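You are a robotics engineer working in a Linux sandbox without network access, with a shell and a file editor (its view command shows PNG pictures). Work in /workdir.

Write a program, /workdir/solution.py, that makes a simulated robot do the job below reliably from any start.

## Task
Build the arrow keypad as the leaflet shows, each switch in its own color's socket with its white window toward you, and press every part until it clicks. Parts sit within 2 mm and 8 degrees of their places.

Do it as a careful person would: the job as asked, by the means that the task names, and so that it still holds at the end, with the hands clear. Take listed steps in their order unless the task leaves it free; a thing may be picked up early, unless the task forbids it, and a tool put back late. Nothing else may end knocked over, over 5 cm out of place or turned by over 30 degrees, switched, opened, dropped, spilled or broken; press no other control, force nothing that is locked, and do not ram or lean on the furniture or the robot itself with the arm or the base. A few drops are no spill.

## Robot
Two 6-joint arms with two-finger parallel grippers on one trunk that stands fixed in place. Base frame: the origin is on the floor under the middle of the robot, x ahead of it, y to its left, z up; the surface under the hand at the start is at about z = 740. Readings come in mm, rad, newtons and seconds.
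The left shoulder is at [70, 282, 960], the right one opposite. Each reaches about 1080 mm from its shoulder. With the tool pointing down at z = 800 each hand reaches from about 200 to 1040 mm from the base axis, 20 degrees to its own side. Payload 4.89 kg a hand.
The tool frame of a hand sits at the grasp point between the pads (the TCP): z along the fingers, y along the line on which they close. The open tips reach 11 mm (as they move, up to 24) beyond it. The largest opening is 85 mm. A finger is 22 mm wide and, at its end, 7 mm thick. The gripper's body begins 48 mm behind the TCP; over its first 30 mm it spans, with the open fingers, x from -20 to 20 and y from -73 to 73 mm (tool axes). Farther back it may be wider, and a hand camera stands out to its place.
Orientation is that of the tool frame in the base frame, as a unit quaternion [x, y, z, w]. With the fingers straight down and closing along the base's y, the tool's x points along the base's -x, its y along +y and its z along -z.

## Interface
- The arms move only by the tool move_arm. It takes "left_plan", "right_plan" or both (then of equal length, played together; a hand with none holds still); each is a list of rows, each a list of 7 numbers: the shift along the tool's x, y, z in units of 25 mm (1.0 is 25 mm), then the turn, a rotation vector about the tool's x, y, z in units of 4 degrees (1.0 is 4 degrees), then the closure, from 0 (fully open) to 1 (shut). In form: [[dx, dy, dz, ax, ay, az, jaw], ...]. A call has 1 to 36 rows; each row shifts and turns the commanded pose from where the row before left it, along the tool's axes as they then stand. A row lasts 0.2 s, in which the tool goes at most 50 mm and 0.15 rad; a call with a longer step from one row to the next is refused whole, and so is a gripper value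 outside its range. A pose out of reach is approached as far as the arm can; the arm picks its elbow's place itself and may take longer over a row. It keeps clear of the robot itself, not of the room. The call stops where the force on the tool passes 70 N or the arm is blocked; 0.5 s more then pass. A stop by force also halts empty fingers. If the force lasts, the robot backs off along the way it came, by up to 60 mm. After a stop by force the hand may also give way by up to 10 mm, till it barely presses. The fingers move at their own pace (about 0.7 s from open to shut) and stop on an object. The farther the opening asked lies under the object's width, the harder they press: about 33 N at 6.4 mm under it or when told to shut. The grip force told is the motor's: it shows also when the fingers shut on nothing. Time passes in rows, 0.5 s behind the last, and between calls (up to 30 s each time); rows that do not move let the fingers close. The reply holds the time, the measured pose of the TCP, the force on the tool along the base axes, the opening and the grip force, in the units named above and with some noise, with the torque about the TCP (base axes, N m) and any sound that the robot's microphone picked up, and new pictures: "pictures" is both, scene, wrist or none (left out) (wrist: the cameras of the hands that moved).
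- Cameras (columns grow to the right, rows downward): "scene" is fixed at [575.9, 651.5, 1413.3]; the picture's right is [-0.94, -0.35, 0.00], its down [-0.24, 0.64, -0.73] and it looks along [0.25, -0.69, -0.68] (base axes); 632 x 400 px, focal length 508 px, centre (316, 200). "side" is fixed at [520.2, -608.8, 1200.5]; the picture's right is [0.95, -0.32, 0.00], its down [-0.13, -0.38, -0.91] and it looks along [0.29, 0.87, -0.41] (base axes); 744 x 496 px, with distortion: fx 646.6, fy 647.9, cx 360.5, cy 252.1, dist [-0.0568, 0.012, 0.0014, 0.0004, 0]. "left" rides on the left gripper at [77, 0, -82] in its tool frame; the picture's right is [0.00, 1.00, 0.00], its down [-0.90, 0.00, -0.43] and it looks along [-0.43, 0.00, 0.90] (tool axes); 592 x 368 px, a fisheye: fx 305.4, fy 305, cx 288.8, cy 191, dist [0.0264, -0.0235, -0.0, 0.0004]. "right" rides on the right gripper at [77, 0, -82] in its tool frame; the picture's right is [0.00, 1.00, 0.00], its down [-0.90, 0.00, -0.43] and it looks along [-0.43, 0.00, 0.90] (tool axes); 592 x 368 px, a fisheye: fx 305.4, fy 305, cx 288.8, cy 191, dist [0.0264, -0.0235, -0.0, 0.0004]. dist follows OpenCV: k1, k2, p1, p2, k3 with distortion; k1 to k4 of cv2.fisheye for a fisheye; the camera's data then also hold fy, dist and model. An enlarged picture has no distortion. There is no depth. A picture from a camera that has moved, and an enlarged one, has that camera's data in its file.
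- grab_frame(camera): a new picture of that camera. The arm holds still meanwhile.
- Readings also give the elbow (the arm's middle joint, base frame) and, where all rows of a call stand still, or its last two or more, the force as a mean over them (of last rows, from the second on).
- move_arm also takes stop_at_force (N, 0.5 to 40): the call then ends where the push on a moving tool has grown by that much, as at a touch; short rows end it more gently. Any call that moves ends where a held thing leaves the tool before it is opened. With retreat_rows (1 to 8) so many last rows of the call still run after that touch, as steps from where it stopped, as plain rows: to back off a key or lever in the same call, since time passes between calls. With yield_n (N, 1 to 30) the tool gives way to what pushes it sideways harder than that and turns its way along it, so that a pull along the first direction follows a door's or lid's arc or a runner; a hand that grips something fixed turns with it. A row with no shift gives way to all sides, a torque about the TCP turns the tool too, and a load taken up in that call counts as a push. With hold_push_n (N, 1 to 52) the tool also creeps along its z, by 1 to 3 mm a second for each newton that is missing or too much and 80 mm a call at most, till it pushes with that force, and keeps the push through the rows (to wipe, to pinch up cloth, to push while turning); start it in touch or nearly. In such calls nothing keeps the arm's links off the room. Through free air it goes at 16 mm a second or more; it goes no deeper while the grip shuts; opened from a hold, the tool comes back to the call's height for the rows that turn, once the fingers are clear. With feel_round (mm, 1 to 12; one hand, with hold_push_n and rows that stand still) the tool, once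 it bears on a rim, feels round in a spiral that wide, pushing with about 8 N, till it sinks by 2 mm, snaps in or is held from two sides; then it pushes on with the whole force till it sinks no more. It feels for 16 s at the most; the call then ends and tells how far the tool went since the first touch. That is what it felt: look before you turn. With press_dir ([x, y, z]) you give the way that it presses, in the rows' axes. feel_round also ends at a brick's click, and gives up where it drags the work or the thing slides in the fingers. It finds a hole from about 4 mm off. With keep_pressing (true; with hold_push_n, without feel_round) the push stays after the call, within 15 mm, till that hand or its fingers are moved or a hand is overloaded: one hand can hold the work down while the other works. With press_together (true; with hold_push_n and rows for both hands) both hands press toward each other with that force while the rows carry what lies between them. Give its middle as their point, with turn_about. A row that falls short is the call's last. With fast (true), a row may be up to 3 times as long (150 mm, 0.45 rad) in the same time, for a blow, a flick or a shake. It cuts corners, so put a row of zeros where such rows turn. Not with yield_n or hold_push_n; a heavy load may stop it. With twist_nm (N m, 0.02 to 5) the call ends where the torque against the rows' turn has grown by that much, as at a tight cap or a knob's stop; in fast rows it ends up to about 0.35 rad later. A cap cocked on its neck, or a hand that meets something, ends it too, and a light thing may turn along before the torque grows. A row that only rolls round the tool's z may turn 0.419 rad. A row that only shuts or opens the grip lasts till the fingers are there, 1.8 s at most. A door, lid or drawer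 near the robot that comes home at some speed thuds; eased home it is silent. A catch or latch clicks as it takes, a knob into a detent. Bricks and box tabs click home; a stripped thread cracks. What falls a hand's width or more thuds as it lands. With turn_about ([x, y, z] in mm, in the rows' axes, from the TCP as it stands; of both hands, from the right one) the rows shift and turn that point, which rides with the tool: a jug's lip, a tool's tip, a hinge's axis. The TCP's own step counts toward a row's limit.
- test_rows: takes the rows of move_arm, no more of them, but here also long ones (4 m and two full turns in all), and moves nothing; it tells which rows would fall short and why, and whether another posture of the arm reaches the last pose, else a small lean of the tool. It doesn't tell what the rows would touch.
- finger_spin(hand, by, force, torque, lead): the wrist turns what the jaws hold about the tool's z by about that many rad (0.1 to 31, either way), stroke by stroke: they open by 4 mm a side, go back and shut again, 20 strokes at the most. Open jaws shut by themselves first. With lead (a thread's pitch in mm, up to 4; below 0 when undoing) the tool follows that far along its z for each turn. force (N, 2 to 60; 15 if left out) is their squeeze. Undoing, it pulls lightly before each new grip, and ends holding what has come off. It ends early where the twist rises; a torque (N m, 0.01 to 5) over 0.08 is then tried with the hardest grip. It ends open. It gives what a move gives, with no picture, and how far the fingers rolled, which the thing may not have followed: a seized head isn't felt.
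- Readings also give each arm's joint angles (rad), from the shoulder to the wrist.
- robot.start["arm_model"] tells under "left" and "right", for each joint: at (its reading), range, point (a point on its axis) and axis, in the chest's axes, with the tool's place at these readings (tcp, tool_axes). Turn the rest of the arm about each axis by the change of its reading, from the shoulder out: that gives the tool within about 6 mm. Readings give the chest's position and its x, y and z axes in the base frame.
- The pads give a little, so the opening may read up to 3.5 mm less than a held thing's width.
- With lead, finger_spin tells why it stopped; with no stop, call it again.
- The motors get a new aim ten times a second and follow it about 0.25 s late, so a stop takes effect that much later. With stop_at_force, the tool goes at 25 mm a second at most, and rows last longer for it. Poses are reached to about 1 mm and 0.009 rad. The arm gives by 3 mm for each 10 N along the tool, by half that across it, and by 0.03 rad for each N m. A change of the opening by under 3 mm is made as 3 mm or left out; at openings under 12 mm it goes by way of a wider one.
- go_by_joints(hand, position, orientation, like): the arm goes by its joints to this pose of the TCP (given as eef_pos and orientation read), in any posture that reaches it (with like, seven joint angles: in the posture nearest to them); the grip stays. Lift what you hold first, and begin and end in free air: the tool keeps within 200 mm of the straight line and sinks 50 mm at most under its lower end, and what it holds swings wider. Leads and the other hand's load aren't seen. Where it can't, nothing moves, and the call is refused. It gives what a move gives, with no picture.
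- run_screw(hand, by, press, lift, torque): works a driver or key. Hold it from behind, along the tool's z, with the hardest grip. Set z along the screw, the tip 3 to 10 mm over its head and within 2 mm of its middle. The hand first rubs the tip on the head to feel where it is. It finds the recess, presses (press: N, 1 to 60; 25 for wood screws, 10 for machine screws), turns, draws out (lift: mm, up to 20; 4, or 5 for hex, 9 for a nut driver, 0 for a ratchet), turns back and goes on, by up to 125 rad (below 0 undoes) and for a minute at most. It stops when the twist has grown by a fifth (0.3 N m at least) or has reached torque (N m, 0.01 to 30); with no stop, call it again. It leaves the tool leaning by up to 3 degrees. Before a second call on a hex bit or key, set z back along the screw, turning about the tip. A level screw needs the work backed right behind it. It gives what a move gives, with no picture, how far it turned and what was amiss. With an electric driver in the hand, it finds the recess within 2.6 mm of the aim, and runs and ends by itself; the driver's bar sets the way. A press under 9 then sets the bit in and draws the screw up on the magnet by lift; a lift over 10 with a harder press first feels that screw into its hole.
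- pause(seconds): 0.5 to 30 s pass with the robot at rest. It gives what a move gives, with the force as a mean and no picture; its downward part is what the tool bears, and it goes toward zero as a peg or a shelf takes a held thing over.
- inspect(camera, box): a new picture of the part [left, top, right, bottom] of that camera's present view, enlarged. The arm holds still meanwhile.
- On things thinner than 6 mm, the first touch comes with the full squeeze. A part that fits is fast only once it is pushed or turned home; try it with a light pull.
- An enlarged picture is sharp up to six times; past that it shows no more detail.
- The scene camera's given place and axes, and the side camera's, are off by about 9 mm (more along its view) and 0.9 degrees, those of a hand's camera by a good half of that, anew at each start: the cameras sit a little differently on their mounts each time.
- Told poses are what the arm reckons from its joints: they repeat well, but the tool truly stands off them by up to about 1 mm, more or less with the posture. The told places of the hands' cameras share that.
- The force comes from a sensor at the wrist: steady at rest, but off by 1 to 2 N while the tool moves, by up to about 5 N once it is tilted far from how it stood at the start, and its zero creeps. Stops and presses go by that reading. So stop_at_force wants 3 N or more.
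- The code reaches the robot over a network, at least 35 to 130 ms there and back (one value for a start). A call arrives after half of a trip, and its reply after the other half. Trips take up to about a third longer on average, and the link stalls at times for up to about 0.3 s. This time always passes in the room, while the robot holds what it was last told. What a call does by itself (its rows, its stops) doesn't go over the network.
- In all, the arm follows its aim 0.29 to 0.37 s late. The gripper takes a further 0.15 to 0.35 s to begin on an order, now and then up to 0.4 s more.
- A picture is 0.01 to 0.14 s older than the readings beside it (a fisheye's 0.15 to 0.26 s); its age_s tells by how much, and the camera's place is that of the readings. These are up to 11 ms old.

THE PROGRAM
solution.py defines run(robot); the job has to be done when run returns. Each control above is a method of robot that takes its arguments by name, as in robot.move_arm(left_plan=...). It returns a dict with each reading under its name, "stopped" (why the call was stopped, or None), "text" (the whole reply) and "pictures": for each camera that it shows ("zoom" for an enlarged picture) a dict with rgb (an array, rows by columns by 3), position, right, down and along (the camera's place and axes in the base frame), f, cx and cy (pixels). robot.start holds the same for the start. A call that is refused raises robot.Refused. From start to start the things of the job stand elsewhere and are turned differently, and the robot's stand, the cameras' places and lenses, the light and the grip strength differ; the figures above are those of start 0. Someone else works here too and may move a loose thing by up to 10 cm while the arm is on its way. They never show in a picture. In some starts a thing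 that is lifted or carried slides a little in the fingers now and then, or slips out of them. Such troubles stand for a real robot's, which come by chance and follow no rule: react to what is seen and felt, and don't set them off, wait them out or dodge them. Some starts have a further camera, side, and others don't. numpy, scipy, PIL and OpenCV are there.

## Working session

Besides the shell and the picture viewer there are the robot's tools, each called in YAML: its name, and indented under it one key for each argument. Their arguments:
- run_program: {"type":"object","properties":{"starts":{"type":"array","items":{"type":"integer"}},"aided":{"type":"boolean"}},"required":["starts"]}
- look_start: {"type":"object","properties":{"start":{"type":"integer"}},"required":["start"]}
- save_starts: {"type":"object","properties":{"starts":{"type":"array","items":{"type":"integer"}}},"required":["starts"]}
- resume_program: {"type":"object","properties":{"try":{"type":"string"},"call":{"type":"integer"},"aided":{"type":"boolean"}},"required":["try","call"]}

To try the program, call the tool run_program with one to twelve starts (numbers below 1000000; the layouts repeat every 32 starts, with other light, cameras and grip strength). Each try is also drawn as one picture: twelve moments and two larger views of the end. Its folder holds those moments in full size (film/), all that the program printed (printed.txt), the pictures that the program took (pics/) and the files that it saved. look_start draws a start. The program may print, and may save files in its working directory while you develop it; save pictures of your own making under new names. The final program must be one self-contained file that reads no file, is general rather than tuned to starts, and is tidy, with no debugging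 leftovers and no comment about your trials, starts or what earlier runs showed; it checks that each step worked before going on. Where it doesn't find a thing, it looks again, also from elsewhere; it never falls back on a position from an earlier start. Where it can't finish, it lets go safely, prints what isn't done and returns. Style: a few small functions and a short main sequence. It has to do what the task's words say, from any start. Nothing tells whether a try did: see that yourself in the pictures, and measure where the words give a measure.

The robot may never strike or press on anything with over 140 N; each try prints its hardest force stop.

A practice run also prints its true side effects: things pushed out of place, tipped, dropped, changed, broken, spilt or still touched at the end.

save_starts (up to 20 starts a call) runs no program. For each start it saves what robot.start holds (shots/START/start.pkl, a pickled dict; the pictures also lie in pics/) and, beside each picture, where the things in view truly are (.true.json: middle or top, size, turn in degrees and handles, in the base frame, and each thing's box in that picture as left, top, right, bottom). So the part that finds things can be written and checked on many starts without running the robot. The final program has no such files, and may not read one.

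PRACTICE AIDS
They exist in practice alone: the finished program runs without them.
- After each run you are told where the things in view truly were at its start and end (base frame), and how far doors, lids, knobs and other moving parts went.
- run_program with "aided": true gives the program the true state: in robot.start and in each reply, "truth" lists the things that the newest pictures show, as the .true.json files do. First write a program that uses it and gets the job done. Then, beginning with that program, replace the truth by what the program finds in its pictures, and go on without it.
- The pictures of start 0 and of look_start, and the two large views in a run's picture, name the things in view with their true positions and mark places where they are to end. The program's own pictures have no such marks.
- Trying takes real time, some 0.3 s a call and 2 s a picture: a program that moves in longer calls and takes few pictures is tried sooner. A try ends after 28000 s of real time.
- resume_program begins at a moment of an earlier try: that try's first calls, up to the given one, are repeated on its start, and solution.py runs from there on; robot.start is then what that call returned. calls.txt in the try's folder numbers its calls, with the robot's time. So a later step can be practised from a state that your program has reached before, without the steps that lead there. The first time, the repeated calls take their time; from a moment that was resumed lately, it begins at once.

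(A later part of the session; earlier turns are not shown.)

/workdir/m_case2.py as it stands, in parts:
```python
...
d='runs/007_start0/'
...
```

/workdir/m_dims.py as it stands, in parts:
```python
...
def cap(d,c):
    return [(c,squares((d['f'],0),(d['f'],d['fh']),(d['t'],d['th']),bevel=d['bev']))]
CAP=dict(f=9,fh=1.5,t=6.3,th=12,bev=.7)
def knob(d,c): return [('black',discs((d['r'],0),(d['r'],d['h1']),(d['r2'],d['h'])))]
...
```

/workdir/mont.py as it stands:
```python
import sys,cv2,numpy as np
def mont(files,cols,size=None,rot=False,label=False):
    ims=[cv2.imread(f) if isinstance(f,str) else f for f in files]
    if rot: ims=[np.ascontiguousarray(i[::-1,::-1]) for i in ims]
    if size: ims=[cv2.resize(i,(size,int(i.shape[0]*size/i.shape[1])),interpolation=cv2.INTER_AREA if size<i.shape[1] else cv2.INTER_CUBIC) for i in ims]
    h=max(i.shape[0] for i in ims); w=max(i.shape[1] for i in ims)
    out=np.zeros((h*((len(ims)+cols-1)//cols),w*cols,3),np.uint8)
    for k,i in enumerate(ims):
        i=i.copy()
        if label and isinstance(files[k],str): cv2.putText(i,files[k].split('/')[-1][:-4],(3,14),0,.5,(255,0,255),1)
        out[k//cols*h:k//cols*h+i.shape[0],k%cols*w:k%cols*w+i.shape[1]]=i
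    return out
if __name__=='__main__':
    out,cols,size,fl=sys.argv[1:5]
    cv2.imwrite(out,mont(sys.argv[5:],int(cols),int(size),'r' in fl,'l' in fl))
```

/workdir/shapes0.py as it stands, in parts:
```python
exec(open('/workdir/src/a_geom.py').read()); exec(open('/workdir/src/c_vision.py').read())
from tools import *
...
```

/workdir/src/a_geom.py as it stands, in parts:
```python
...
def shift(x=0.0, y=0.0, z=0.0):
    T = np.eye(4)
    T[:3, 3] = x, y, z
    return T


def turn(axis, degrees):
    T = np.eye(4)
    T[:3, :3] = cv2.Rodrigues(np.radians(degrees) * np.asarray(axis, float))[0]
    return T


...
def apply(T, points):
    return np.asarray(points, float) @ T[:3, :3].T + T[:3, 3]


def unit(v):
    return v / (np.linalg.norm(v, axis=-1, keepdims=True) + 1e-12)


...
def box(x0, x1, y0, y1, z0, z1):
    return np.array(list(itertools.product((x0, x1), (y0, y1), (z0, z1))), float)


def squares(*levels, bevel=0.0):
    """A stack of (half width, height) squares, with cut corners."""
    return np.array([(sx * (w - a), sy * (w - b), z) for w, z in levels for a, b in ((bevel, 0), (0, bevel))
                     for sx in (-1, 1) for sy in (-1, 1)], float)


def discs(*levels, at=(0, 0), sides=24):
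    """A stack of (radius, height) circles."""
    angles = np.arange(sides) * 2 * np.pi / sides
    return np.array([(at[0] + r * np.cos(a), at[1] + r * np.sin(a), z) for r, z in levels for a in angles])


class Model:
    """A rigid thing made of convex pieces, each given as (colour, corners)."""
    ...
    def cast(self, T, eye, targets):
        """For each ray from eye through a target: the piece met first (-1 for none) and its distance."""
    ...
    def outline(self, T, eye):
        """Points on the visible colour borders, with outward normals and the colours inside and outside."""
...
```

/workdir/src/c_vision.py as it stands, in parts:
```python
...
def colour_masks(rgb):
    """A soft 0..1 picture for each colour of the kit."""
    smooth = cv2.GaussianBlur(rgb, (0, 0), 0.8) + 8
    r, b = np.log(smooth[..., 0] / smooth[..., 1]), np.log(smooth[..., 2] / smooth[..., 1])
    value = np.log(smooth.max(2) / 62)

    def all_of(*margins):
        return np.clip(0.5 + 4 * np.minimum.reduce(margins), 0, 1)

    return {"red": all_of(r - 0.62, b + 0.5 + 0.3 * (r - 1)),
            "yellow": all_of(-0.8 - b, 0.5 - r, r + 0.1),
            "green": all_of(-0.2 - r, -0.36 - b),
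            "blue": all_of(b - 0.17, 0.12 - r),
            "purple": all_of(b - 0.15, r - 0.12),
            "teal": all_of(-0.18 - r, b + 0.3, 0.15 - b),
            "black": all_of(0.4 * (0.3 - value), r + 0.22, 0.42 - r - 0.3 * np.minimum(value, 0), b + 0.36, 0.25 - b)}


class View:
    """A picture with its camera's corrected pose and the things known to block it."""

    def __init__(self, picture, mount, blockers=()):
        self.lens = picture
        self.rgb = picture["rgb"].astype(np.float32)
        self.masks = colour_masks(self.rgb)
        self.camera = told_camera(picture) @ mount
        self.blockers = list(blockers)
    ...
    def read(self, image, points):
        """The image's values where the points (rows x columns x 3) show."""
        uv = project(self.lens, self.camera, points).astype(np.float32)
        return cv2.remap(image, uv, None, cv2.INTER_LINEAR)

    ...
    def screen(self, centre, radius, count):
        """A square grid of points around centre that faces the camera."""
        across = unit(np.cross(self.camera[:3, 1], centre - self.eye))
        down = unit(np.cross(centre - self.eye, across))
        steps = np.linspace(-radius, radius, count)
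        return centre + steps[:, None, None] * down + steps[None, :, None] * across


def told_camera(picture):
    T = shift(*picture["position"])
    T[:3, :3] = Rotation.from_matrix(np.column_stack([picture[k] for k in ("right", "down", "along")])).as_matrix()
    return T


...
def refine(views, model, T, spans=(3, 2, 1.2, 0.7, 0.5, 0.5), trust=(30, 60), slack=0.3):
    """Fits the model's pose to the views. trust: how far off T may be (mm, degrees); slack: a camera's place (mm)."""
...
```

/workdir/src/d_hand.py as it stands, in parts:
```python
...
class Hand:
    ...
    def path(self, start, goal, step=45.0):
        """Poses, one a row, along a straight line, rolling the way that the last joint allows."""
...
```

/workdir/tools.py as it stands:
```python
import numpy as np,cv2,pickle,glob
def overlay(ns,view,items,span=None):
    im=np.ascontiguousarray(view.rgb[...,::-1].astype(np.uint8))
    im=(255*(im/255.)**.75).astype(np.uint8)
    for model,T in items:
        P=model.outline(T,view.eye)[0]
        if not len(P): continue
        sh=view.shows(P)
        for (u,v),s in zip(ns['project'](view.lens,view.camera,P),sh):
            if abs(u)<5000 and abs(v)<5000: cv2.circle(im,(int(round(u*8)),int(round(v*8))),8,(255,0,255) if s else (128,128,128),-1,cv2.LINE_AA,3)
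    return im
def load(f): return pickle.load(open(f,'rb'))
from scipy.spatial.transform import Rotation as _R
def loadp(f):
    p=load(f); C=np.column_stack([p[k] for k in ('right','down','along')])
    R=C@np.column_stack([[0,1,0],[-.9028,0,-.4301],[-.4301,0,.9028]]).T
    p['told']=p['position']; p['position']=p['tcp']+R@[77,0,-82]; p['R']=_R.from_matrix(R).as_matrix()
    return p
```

View /workdir/v/a.png

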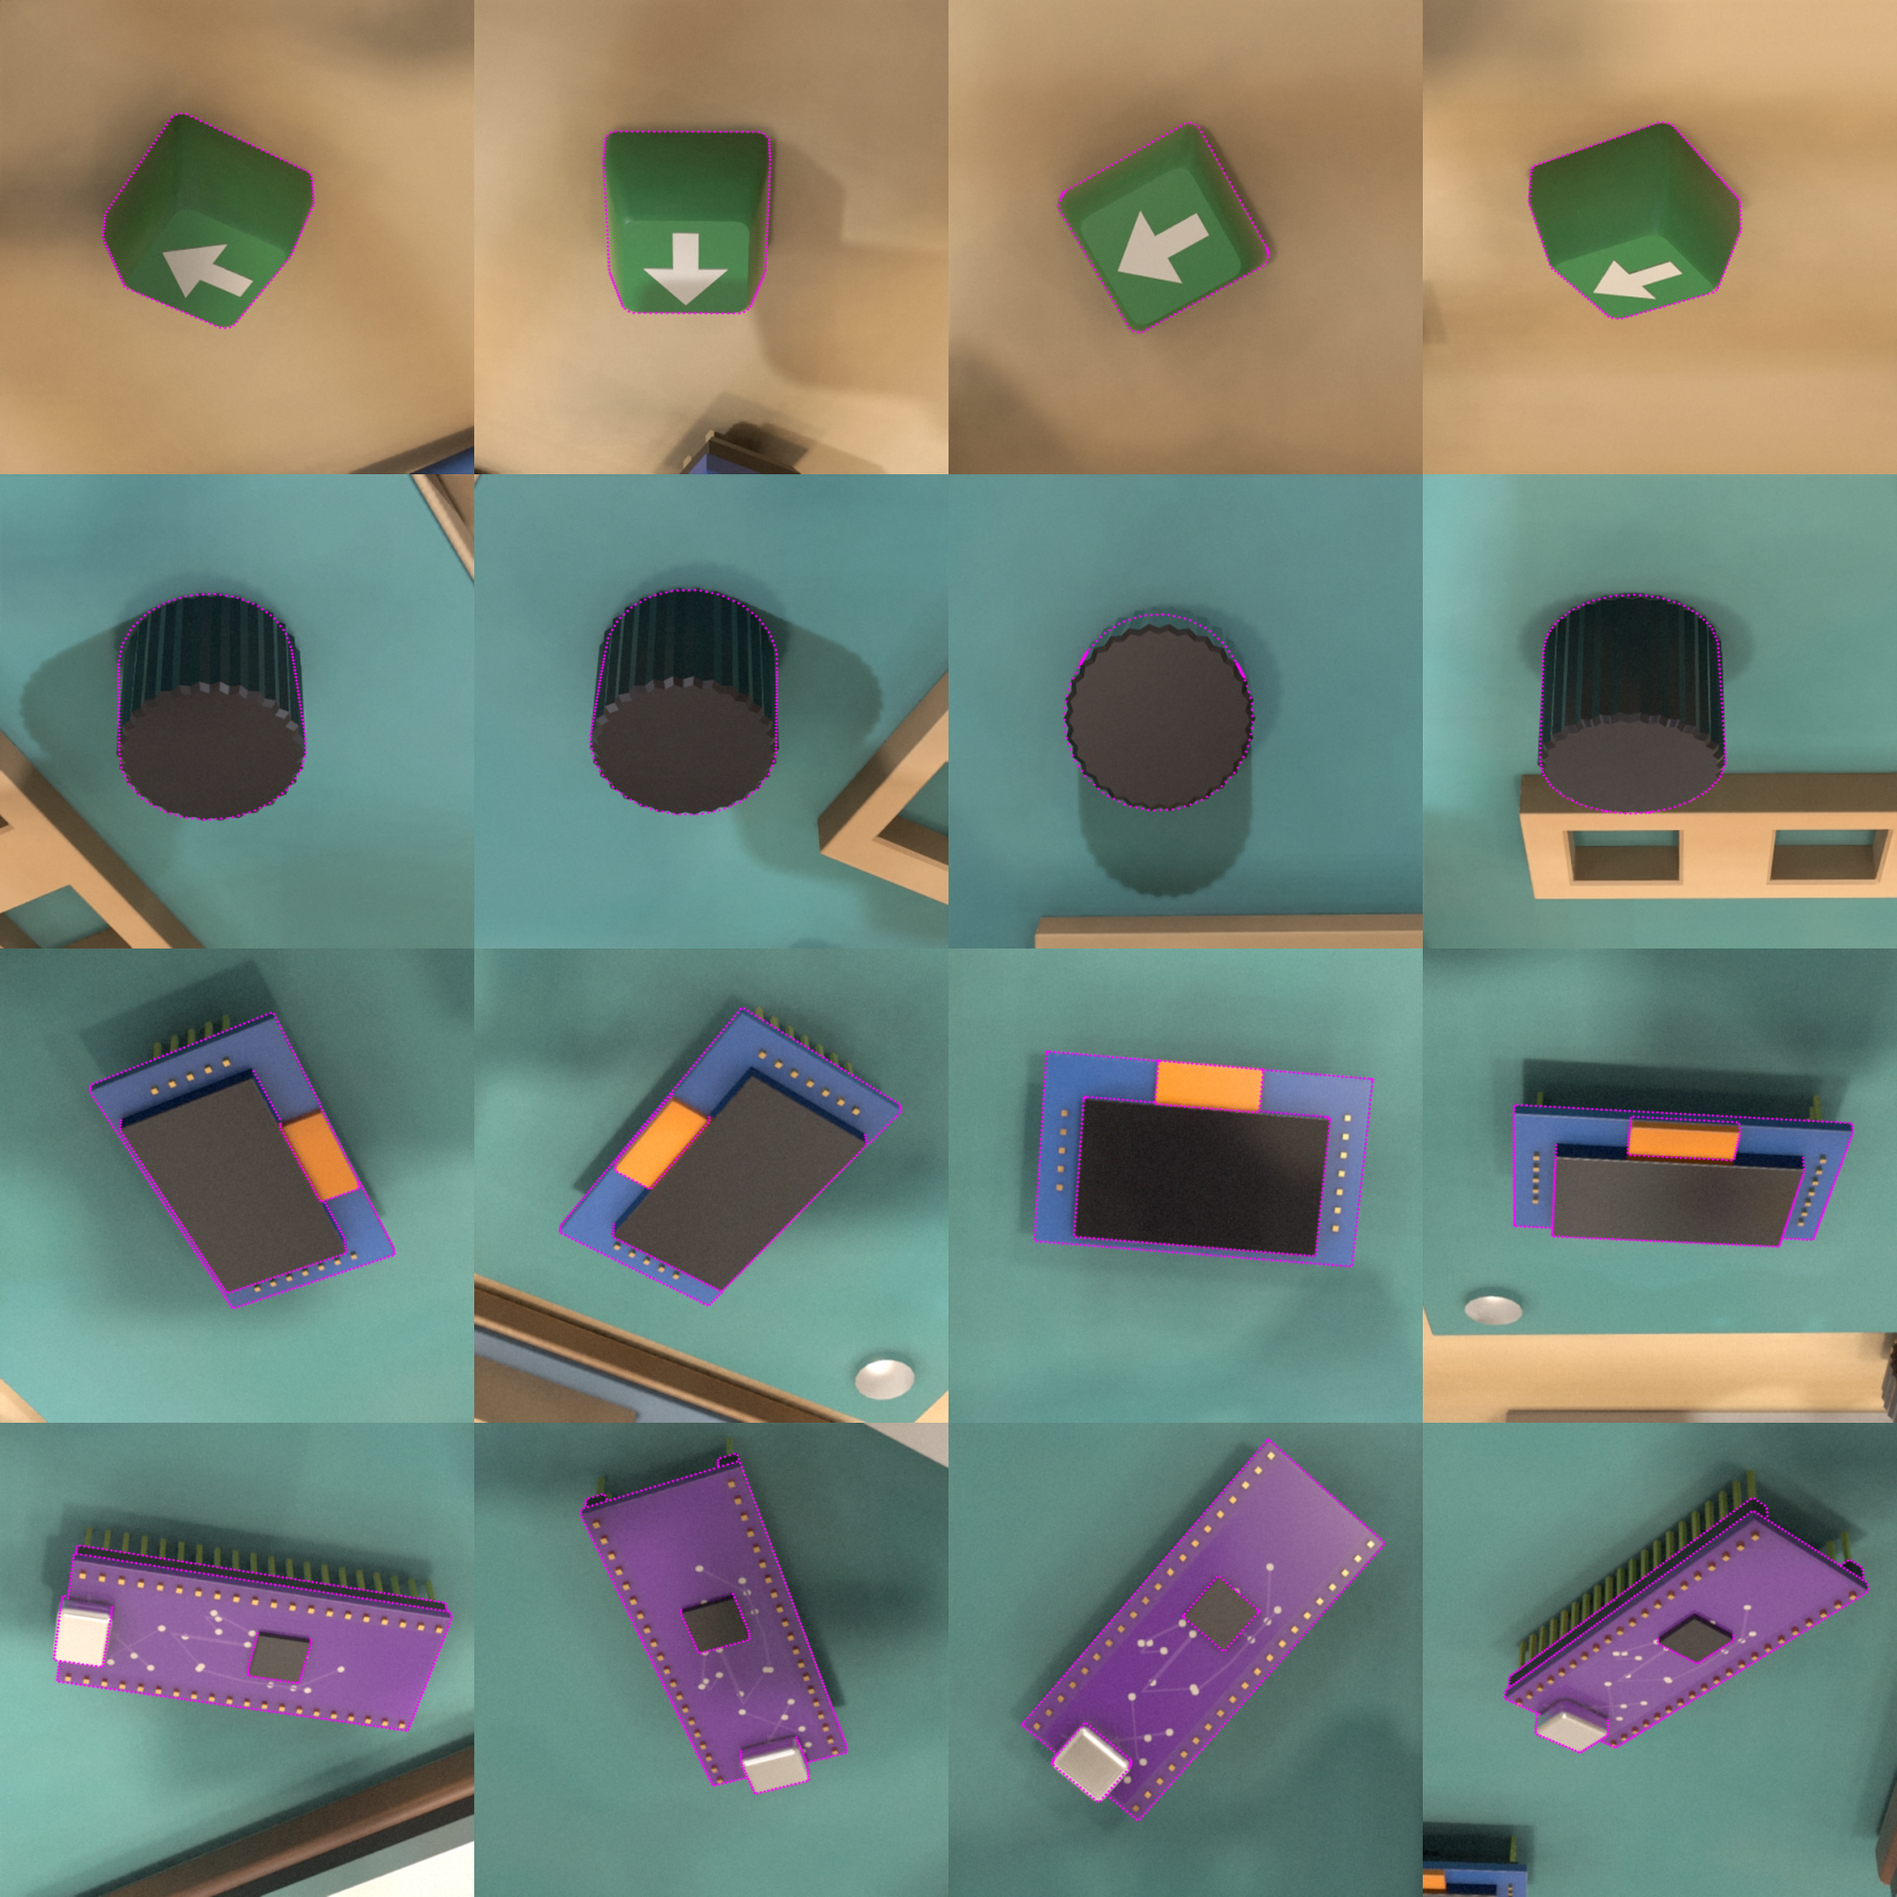

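```bash
cd /workdir && export OMP_NUM_THREADS=1 OPENBLAS_NUM_THREADS=1; cat > m_k.py <<'EOF'
exec(open('shapes0.py').read())
M=load('mounts.pkl'); ims=[]
for s in (0,28,11,17):
  for f in sorted(glob.glob(f'runs/010_start{s}/part_*knob*_[03].pkl')):
    p=load(f); t=p['truth']; v=View(p,M[s,p['side']])
    if t['tilt']==0:
        T=shift(*t['centre'])@shift(z=-8)
        m=Model([('side',discs((9,1),(9,14.5))),('top',discs((8,14),(8,16))),('rim',discs((.1,0),(.1,1)))]); big=Model([('a',discs((12,-1),(12,17)))])
        G=v.screen(T[:3,3]+8*Z,19,120); col=v.read(cv2.GaussianBlur(v.rgb,(0,0),.8),G).reshape(-1,3); k=m.cast(T,v.eye,G.reshape(-1,3))[0]; o=big.cast(T,v.eye,G.reshape(-1,3))[0]<0
        q=lambda c,a: c[np.argsort(c.max(1))[int(a*(len(c)-1))]].round().astype(int)
        print(s,f[-8:-4],'side',q(col[k==0],.5),q(col[k==0],.9),'top',q(col[k==1],.5),'bg',q(col[o],.003),q(col[o],.05),q(col[o],.5))
    ims.append((255*(p['rgb'][...,::-1]/255.)**.6).astype(np.uint8))
cv2.imwrite('v/a.png',mont(ims,6,300))
EOF
python3 m_k.py
```

```text
0 11_0 side [11 22 23] [38 34 32] top [37 32 30] bg [49 40 25] [46 66 58] [ 73 119 117]
0 11_3 side [13 19 17] [35 30 27] top [51 45 42] bg [53 40 22] [66 51 33] [ 81 122 109]
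28 11_0 side [ 9 17 16] [33 29 26] top [33 27 26] bg [26 44 37] [41 69 62] [ 63 105  98]
28 11_3 side [ 5 11 11] [24 20 18] top [27 22 20] bg [26 27 35] [68 53 35] [56 95 86]
28 12_0 side [ 6 13 12] [27 24 22] top [27 23 21] bg [22 40 34] [38 66 59] [56 92 86]
28 12_3 side [11 16 15] [15 28 27] top [34 30 26] bg [17 50 29] [27 65 31] [ 68 111 106]
11 11_0 side [ 8 16 13] [36 30 26] top [34 28 23] bg [42 61 52] [43 68 59] [59 95 80]
11 11_3 side [19 22 19] [22 35 32] top [53 45 39] bg [12 20 15] [30 28 21] [ 79 128 117]
11 12_0 side [35 24 14] [49 36 24] top [35 29 26] bg [81 60 37] [141 104  66] [198 148  92]
11 12_3 side [35 24 15] [47 33 19] top [43 36 32] bg [160 123  81] [184 144  96] [212 159  96]
17 11_0 side [31 23 13] [47 34 20] top [33 28 24] bg [22 32 24] [45 66 55] [173 131  82]
17 11_3 side [37 27 17] [46 32 20] top [42 39 33] bg [43 29 15] [89 58 33] [163 123  77]
17 12_0 side [ 6 15 13] [35 30 29] top [47 41 37] bg [36 58 50] [49 80 70] [ 64 108  93]
17 12_3 side [ 6 15 14] [ 8 25 23] top [48 43 39] bg [44 73 62] [52 84 72] [ 72 120 107]
```

View /workdir/v/a.png

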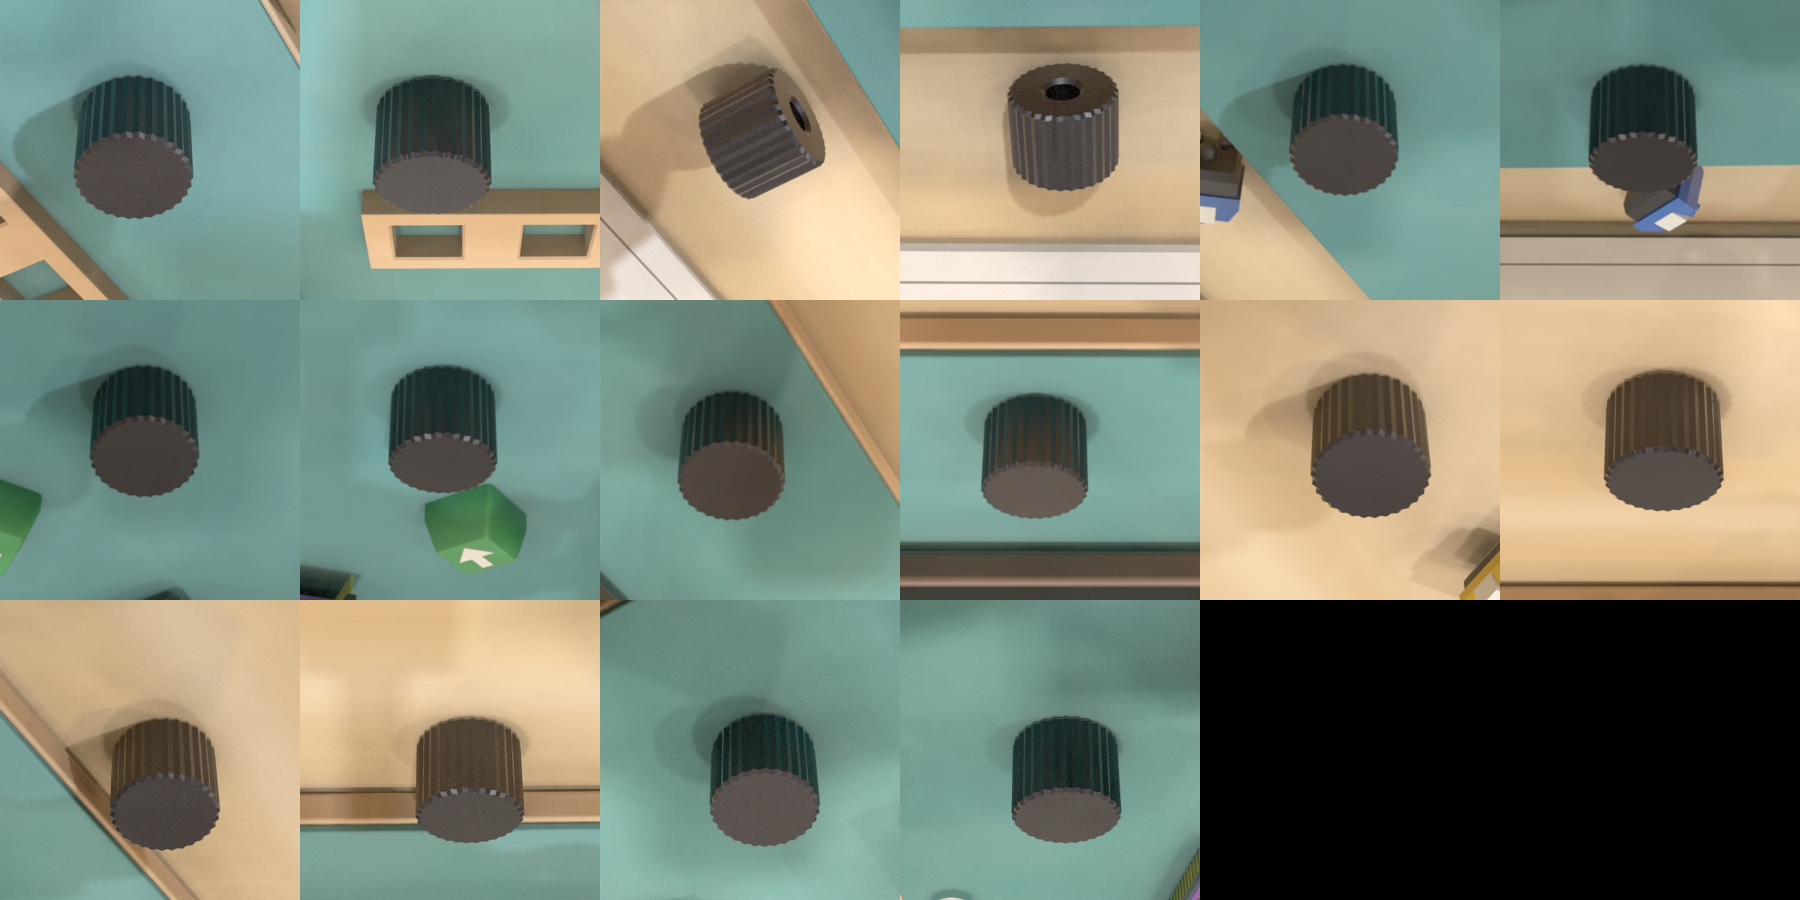

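```bash
cd /workdir && export OMP_NUM_THREADS=1 OPENBLAS_NUM_THREADS=1; python3 - <<'EOF'
s=open('src/c_vision.py').read()
old=s[s.index("    value = np.log(smooth.max(2) / 62)"):s.index("    def all_of")]
s=s.replace(old,"    dark = np.log(np.interp(r, (-0.3, -0.12, 0.2, 0.4), (42, 84, 84, 68)) / smooth.max(2)).astype(np.float32)\n\n")
old=s[s.index('            "black": all_of('):s.index("class View")]
s=s.replace(old,'            "black": all_of(0.5 * dark, 0.55 - r, b + 0.58, 0.25 - b, 0.75 + r + b)}\n\n\n')
open('src/c_vision.py','w').write(s)
s=open('m_dims.py').read()
s=s.replace("""bevel=d['bev']))]
CAP=dict(f=9,fh=1.5,t=6.3,th=12,bev=.7)""","""bevel=d['bev']))]+[('black' if c=='yellow' else 'white',apply(turn(Z,dict(red=0,yellow=90,blue=180,green=-90)[c]),q)) for q in (box(-d['aw'],d['aw'],d['a0'],d['a1'],11,12.05),np.array([(x,y,z) for x,y in ((-d['hw'],d['a1']),(d['hw'],d['a1']),(0,d['a2'])) for z in (11,12.05)]))]
CAP=dict(f=8.95,fh=4.05,t=6.92,th=11.95,bev=.9,aw=1.4,a0=-5.3,a1=.3,a2=5.3,hw=4.6)""")
open('m_dims.py','w').write(s)
EOF
python3 m_dims.py keycap | grep -v '^  '; cp v/a.png v/c1.png; python3 m_dims.py knob
cat > m_c3.py <<'EOF'
exec(open('shapes0.py').read())
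M=load('mounts.pkl'); cf=load('case_fit2.pkl'); print(type(cf), cf if not isinstance(cf,(list,tuple)) else cf[0])
EOF
python3 m_c3.py | cut -c1-900; cat m_case2.py
```

```text
green {'f': 9.1, 'fh': 2.82, 't': 6.96, 'th': 11.52, 'bev': 0.94, 'aw': 1.35, 'a0': -5.11, 'a1': -0.14, 'a2': 5.21, 'hw': 4.51}
red {'f': 9.02, 'fh': 3.38, 't': 6.94, 'th': 11.57, 'bev': 0.93, 'aw': 1.36, 'a0': -5.04, 'a1': -0.04, 'a2': 5.28, 'hw': 4.47}
yellow {'f': 9.0, 'fh': 3.67, 't': 6.93, 'th': 11.66, 'bev': 1.0, 'aw': 1.31, 'a0': -5.13, 'a1': -0.16, 'a2': 5.14, 'hw': 4.44}
blue {'f': 9.08, 'fh': 3.21, 't': 6.95, 'th': 11.6, 'bev': 1.03, 'aw': 1.34, 'a0': -5.08, 'a1': -0.06, 'a2': 5.24, 'hw': 4.47}
knurled {'r': 10.0, 'h1': 14.77, 'r2': 9.44, 'h': 15.5}
    [ 0.   0.1 -8. ] z 750.01 yaw -0.0 tilt 0.8
    [-0.  -0.2 -7.9] z 750.13 yaw 1.3 tilt 0.1
    [-0.1 -0.2 -7.7] z 750.28 yaw -4.9 tilt 0.3
    [ 0.1  0.3 -8.2] z 749.81 yaw -3.4 tilt 0.2
    [-1.  -0.2 -8.1] z 739.94 yaw 2.4 tilt 0.1
    [ 0.6  0.8 -7.3] z 740.7 yaw 2.9 tilt 0.4
    [ 0.3  0.2 -7.2] z 750.79 yaw -5.5 tilt 0.5
<class 'tuple'> {'kx': np.float64(11.966985876002099), 'ky': np.float64(-29.93376715440121), 'kp': np.float64(21.927036429471155), 'fr': np.float64(10.380095201591873), 'fi': np.float64(7.958777997602073), 'cx': np.float64(-59.78739543480327), 'cy': np.float64(-0.041883758429154226), 'cp': np.float64(8.870061417228467), 'cw': np.float64(2.176476702990761), 'cl': np.float64(26.710067646824246), 'ch': np.float64(8.423688751310573), 'dx': np.float64(-1.9798919012230523), 'dy': np.float64(30.887730162885475), 'dp': np.float64(18.95986586130304), 'dl1': np.float64(10.22273664056662), 'dl2': np.float64(7.698814846817383), 'sx': np.float64(78.79327395775303), 'sy': np.float64(44.85186926522962), 'sr': np.float64(2.5766650442124317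), 'sh': np.float64(0.23433807619584163), 'px': 84, 'py': 50, 'hx': 64, 'hy1': -12, 'hy2': 28}
from shapes0 import *
d='runs/007_start0/'
dims,M,S,T0=load('case_fit.pkl')
dims=dict(CASE0,fr=10.4,fi=8,cy=0,cl=26.8,dx=-2,dy=31,dp=19.0,dl1=10.3,dl2=7.75,sr=2.5,sh=.8)
m=Model(case_pieces(dims),1.5)
# free single-picture fits: residual as a function of the focal length
for fs in (.98,.99,1,1.01,1.02):
    res=[]
    for i in range(8):
        p=dict(load(f'{d}case{i}.pkl')); p['f']*=fs
        v=View(p,M); T,ok=refine([v],m,T0,(3,2,1.2,.7,.5,.5),slack=1e-3)
        pts,n,o,w=trace(v,m,T,.5); res.append(np.median(abs(o[w>.5])))
    print(fs,np.round(res,3),np.mean(res).round(4))
for i in range(8):
    out=''
    for nm in ('case','keys'):
        p=load(f'{d}{nm}{i}.pkl'); v=View(p,M); T,ok=refine([v],m,T0,(3,2,1.2,.7,.5,.5),slack=1e-3)
        out+=' %s %s'%(nm,ps(T@shift(12,-22,0)@turn(Z,90)))
    print(i,out, np.round(Rotation.from_quat(p['q']).inv().apply(p['position']-p['tcp']),1))
```

```bash
cd /workdir && export OMP_NUM_THREADS=1 OPENBLAS_NUM_THREADS=1; cat > src/b_kit.py <<'EOF'


# ---------------------------------------------------------------- the kit (X right, Y back, Z up, as on the leaflet)

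SOCKETS = {"blue": (12, -30), "red": (12, -8), "yellow": (-10, -30), "green": (34, -30)}
ARROWS = {"blue": 180, "red": 0, "yellow": 90, "green": -90}
SHAFTS = (64, 28), (64, -12)
DISPLAY_AT, CONTROLLER_AT = (-2, 31), (-60, 0)
STRIPS = [box(x - 2.2, x + 2.2, y - half, y + half, 0, 8.5)
          for x, y, half in ((-68.89, 0, 26.8), (-51.11, 0, 26.8), (-21, 31, 10.25), (17, 31, 7.7))]
CASE_HEIGHT = 20


def case_model():
    pieces = [("white", box(-84, 84, -50, 50, -1.5, 0)), ("brown", box(-86, 86, -52, 52, -CASE_HEIGHT, -1.5))]
    for colour, place in SOCKETS.items():
        pieces += [(colour, squares((10.4, 0), (10.4, 0.02)) + (*place, 0)),
                   ("white", squares((8, 0), (8, 0.04)) + (*place, 0))]
    pieces += [("black", strip) for strip in STRIPS]
    pieces += [("black", discs((2.5, 0), (2.5, 0.5), at=at, sides=12)) for at in itertools.product((-79, 79), (-45, 45))]
    pieces += [("silver", discs((3, 0), (3, 13), at=at, sides=12)) for at in SHAFTS]
    return Model(pieces, spacing=1.5)


def switch_model(colour):
    return Model([(colour, squares((7.8, 0), (7.8, 2.5), (5.92, 6.7))),
                  (colour, box(-2, 2, -0.6, 0.6, 6, 10.3)), (colour, box(-0.6, 0.6, -2, 2, 6, 10.3)),
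                  ("white", box(-3, 3, -7.6, -4.6, 2.5, 6.9)),
                  ("black", squares((6.97, 0), (6.97, -3.1), (5.7, -5))),
                  ("black", discs((2, -4), (2, -7.3), (1.2, -8.3), sides=8))], spacing=0.6)


def keycap_model(colour):
    head = np.array([(x, y, z) for x, y in ((-4.5, -0.1), (4.5, -0.1), (0, 5.2)) for z in (11, 12)])
    arrow = [apply(turn(Z, ARROWS[colour]), corners) for corners in (head, box(-1.35, 1.35, -5.1, -0.1, 11, 12))]
    return Model([(colour, squares((9, 0), (9, 3.5), (6.95, 11.55), bevel=0.95))]
                 + [("black" if colour == "yellow" else "white", corners) for corners in arrow], spacing=0.6)


def knob_model():
    return Model([("black", discs((9.5, 0), (10, 0.6), (10, 15.2), (9.5, 15.8)))], spacing=0.6)


def display_model():
    return Model([("blue", box(-22, 22, -13, 13, 0, 1.55)), ("blue", box(-16.45, 16.45, -7.35, 11.35, 1, 4.05)),
                  ("black", box(-16.5, 16.5, -7.4, 11.4, 4, 4.1)), ("orange", box(-7, 7, -13.05, -7.4, 1.5, 2.6))])


def controller_model():
    return Model([("purple", box(-10.5, 10.5, -25.6, 25.6, 0, 1.5)), ("black", box(-3.6, 3.6, -7.6, -0.4, 1, 2.6)),
                  ("silver", box(-4.3, 4.3, 19.5, 26.4, 1, 4.6)),
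                  ("plastic", box(-10.15, -7.65, -25.4, 25.4, -2.5, 0)), ("plastic", box(7.65, 10.15, -25.4, 25.4, -2.5, 0))])
EOF
cat > dev.py <<'EOF'
import glob as _g
for _f in sorted(_g.glob('/workdir/src/[a-y]_*.py')): exec(compile(open(_f).read(),_f,'exec'))
import sys; sys.path.insert(0,'/workdir')
from tools import overlay,load
from mont import mont
import pickle,glob,time
def ps(T):
    g=gap(np.eye(4),T); return str(np.round(g[:3],2))+str(np.round(np.degrees(g[3:]),2))
EOF
cat > m_c3.py <<'EOF'
exec(open('dev.py').read())
M=load('mounts.pkl'); m=case_model(); ims=[]
sh=Model([('blue',discs((3,3),(3,12),(2,13),at=a)) for a in SHAFTS],.5)
for i in (0,1,2,3,4):
    p=load(f'runs/010_start0/left_case{i}.pkl'); t=p['truth']; v=View(p,M[0,'left'])
    T,ok=refine([v],m,shift(*t['centre'][:2],770)@turn(Z,t['yaw']),(6,4,3,2,1.2,.7,.5,.5))
    for a in SHAFTS:
        G=v.screen(apply(T,(*a,6)),12,360); im=v.read(v.rgb,G)[...,::-1].astype(np.uint8).copy()
        P=sh.outline(T,v.eye)[0]; c=G[180,180]; n=unit(c-v.eye); Q=v.eye+(P-v.eye)*(((c-v.eye)@n)/((P-v.eye)@n))[:,None]
        for q in Q: cv2.circle(im,(int(round((q-G[0,0])@unit(G[0,1]-G[0,0])*359/24)),int(round((q-G[0,0])@unit(G[1,0]-G[0,0])*359/24))),1,(255,0,255),-1)
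        ims.append(im)
cv2.imwrite('v/a.png',mont(ims[0::2]+ims[1::2],5))
EOF
python3 m_c3.py
```

```text
(no output)
```

View /workdir/v/a.png

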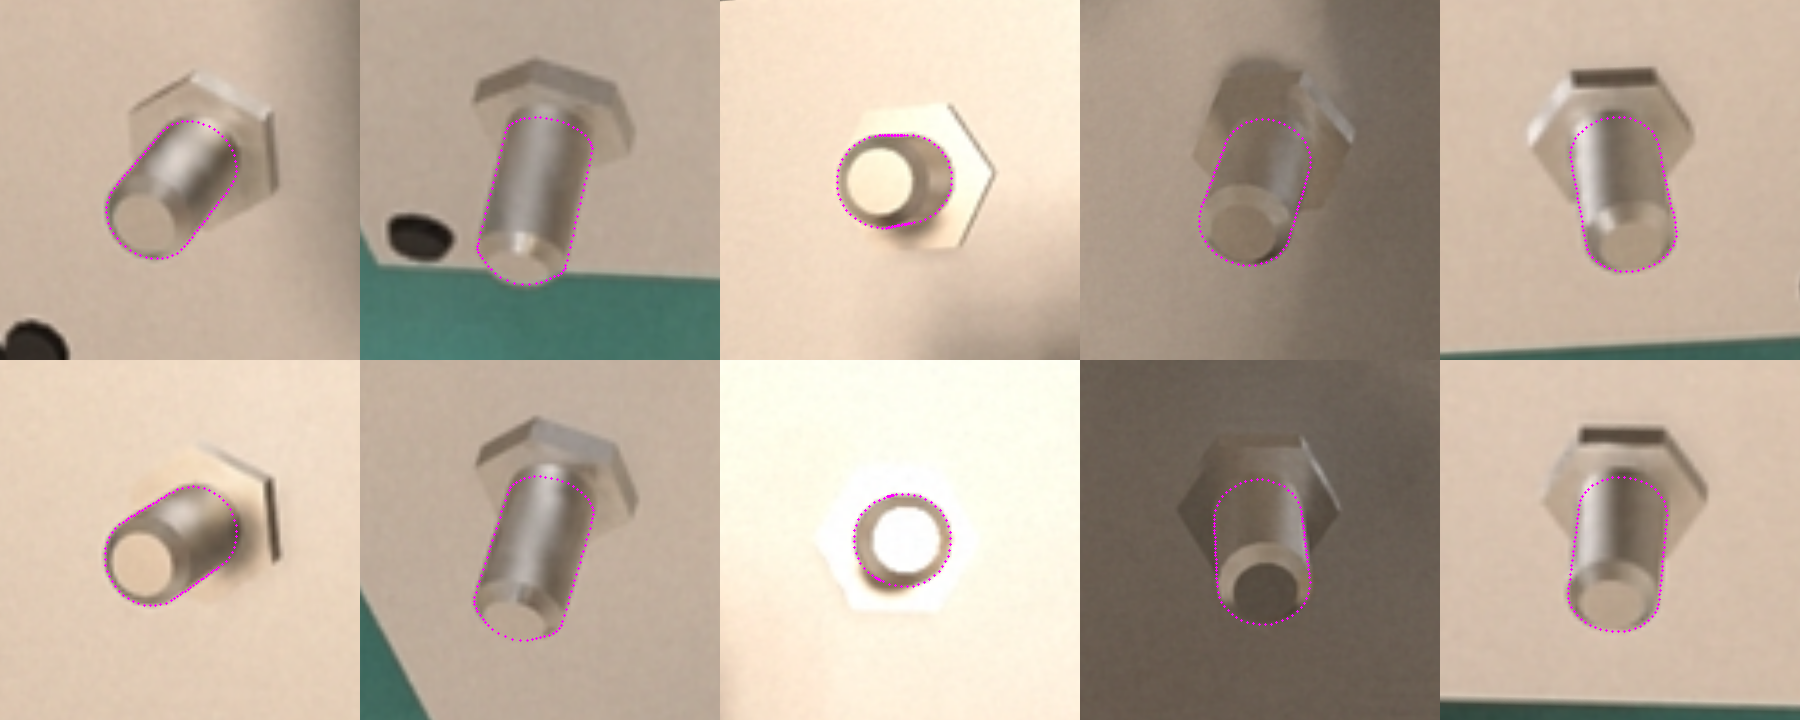

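```bash
cd /workdir && export OMP_NUM_THREADS=1 OPENBLAS_NUM_THREADS=1; cat > m_x.py <<'EOF'
exec(open('dev.py').read())
for s in range(0,32,2):
    st=load(f'shots/{s}/start.pkl'); o=f'{s:2d} '
    for side in ('left','right'):
        p=st['pictures'][side]; T=shift(*st[side+'_eef_pos']); T[:3,:3]=Rotation.from_quat(st[side+'_orientation']).as_matrix()
        o+=f"{ps(inv(T@CAMERA)@told_camera(p))} {p.get('model')} {p['f']:.0f} {p['rgb'].shape[:2]} | " if side=='left' else ''
    print(o,np.round(st['left_eef_pos']),np.round(st['right_eef_pos']),np.round(st['chest position']),list(st['pictures']))
EOF
python3 m_x.py; sed -n 1,12p runs/009_start5/printed.txt | cut -c1-600
```

```text
 0 [ 0.6   0.89 -0.46][-0.   -0.04  0.03] fisheye 305 (368, 592) |  [611. 324. 998.] [ 540. -149. 1084.] [  0.  -0. 960.] ['scene', 'right', 'left', 'side']
 2 [ 0.3  -0.02 -1.12][0.07 0.08 0.07] fisheye 305 (368, 592) |  [ 529.  186. 1096.] [ 649. -265. 1102.] [ -0.   0. 960.] ['scene', 'right', 'left', 'side']
 4 [ 0.3   0.98 -0.42][-0.02 -0.02  0.01] fisheye 305 (368, 592) |  [ 620.  194. 1014.] [ 639. -220. 1006.] [  0.  -0. 960.] ['scene', 'right', 'left', 'side']
 6 [ 0.75  0.03 -0.76][-0.01 -0.11  0.06] fisheye 305 (368, 592) |  [ 676.  249. 1041.] [ 527. -289. 1058.] [  0.   0. 960.] ['scene', 'right', 'left', 'side']
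 8 [ 0.05 -0.1  -0.49][-0.11 -0.04 -0.06] fisheye 305 (368, 592) |  [ 555.  321. 1079.] [ 684. -313. 1070.] [ -0.  -0. 960.] ['scene', 'right', 'left', 'side']
10 [ 0.75  0.09 -0.34][-0.05  0.06  0.02] fisheye 305 (368, 592) |  [ 496.  259. 1092.] [ 679. -209. 1010.] [ -0.   0. 960.] ['scene', 'right', 'left', 'side']
12 [ 0.7   0.3  -0.86][ 0.11 -0.04 -0.01] fisheye 305 (368, 592) |  [ 651.  402. 1029.] [ 524. -197. 1081.] [  0.  -0. 960.] ['scene', 'right', 'left', 'side']
14 [ 0.71  0.84 -0.82][ 0.01 -0.12 -0.05] fisheye 305 (368, 592) |  [ 543.  240. 1028.] [ 667. -396. 1047.] [  0.  -0. 960.] ['scene', 'right', 'left', 'side']
16 [-0.7   0.7  -0.77][ 0.03 -0.01  0.01] fisheye 305 (368, 592) |  [669. 304. 999.] [ 524. -200. 1045.] [ -0.   0. 960.] ['scene', 'right', 'left', 'side']
18 [-0.4   0.8  -0.51][-0.   -0.09 -0.06] fisheye 305 (368, 592) |  [ 649.  261. 1059.] [ 619. -307. 1090.] [ -0.  -0. 960.] ['scene', 'right', 'left', 'side']
20 [-0.7   0.75 -0.64][ 0.01  0.01 -0.05] fisheye 305 (368, 592) |  [ 569.  254. 1064.] [ 514. -225. 1044.] [ -0.   0. 960.] ['scene', 'right', 'left', 'side']
22 [-0.2   0.8  -0.51][-0.11 -0.02  0.01] fisheye 305 (368, 592) |  [ 516.  300. 1058.] [ 613. -169.  995.] [  0.   0. 960.] ['scene', 'right', 'left', 'side']
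24 [-0.15  1.07 -0.15][-0.11  0.   -0.03] fisheye 305 (368, 592) |  [ 629.  385. 1092.] [ 602. -173. 1086.] [  0.  -0. 960.] ['scene', 'right', 'left', 'side']
26 [-0.75 -0.19 -0.53][-0.01  0.04 -0.19] fisheye 305 (368, 592) |  [ 641.  266. 1055.] [ 718. -283. 1007.] [  0.  -0. 960.] ['scene', 'right', 'left', 'side']
28 [-0.3  -0.38 -1.07][-0.07 -0.01 -0.03] fisheye 305 (368, 592) |  [ 650.  353. 1041.] [ 520. -209. 1063.] [ -0.  -0. 960.] ['scene', 'right', 'left', 'side']
30 [ 0.08 -0.41 -0.53][-0.1   0.02  0.01] fisheye 305 (368, 592) |  [ 578.  185. 1079.] [ 604. -204. 1024.] [  0.   0. 960.] ['scene', 'right', 'left', 'side']
hover [762.9, -55.2, 835.6] 55.3 0.1 [-0.3, -0.6, -0.7] [0.08, -0.05, 0.02] []
down [763.0, -55.0, 790.5] 55.3 0.2 [-0.4, -0.1, 0.1] [0.0, -0.08, 0.01] []
grip [763.2, -55.4, 792.6] 42.4 38.3 [-3.1, -5.1, 4.0] [0.07, -0.06, 0.05] []
lift [763.9, -53.9, 818.1] 42.4 38.8 [0.2, -0.6, -4.1] [0.06, 0.14, -0.01] []
[{'name': 'keypad case', 'centre': [795.0, -51.0, 792.0], 'size': [172.0, 104.0, 33.0], 'yaw': 93.0, 'tilt': 0, 'foot_top_z': [775.0, 808.0]}]
pause [763.8, -53.9, 818.0] 42.4 38.3 [0.2, -0.5, -4.4] [0.05, 0.14, -0.01] []
mid [598.4, -129.5, 821.3] 42.4 38.5 [-0.3, -0.5, -4.3] [-0.04, -0.03, 0.0] []
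[{'name': 'keypad case', 'centre': [597.0, -98.0, 795.0], 'size': [172.0, 104.0, 33.0], 'yaw': 180.0, 'tilt': 0, 'foot_top_z': [778.0, 812.0]}]
there [560.6, -169.5, 821.0] 42.4 37.7 [-0.1, -0.1, -3.6] [-0.01, -0.12, 0.0] []
[{'name': 'keypad case', 'centre': [530.0, -161.0, 795.0], 'size': [172.0, 104.0, 33.0], 'yaw': -110.0, 'tilt': 0, 'foot_top_z': [778.0, 812.0]}]
set [561.1, -169.5, 782.6] 42.4 38.9 [0.1, -0.6, -3.5] [0.04, -0.08, 0.03] []
[{'name': 'keypad case', 'centre': [530.0, -161.0, 756.0], 'size': [172.0, 104.0, 33.0], 'yaw': -110.0, 'tilt': 0, 'foot_top_z': [740.0, 773.0]}]
```

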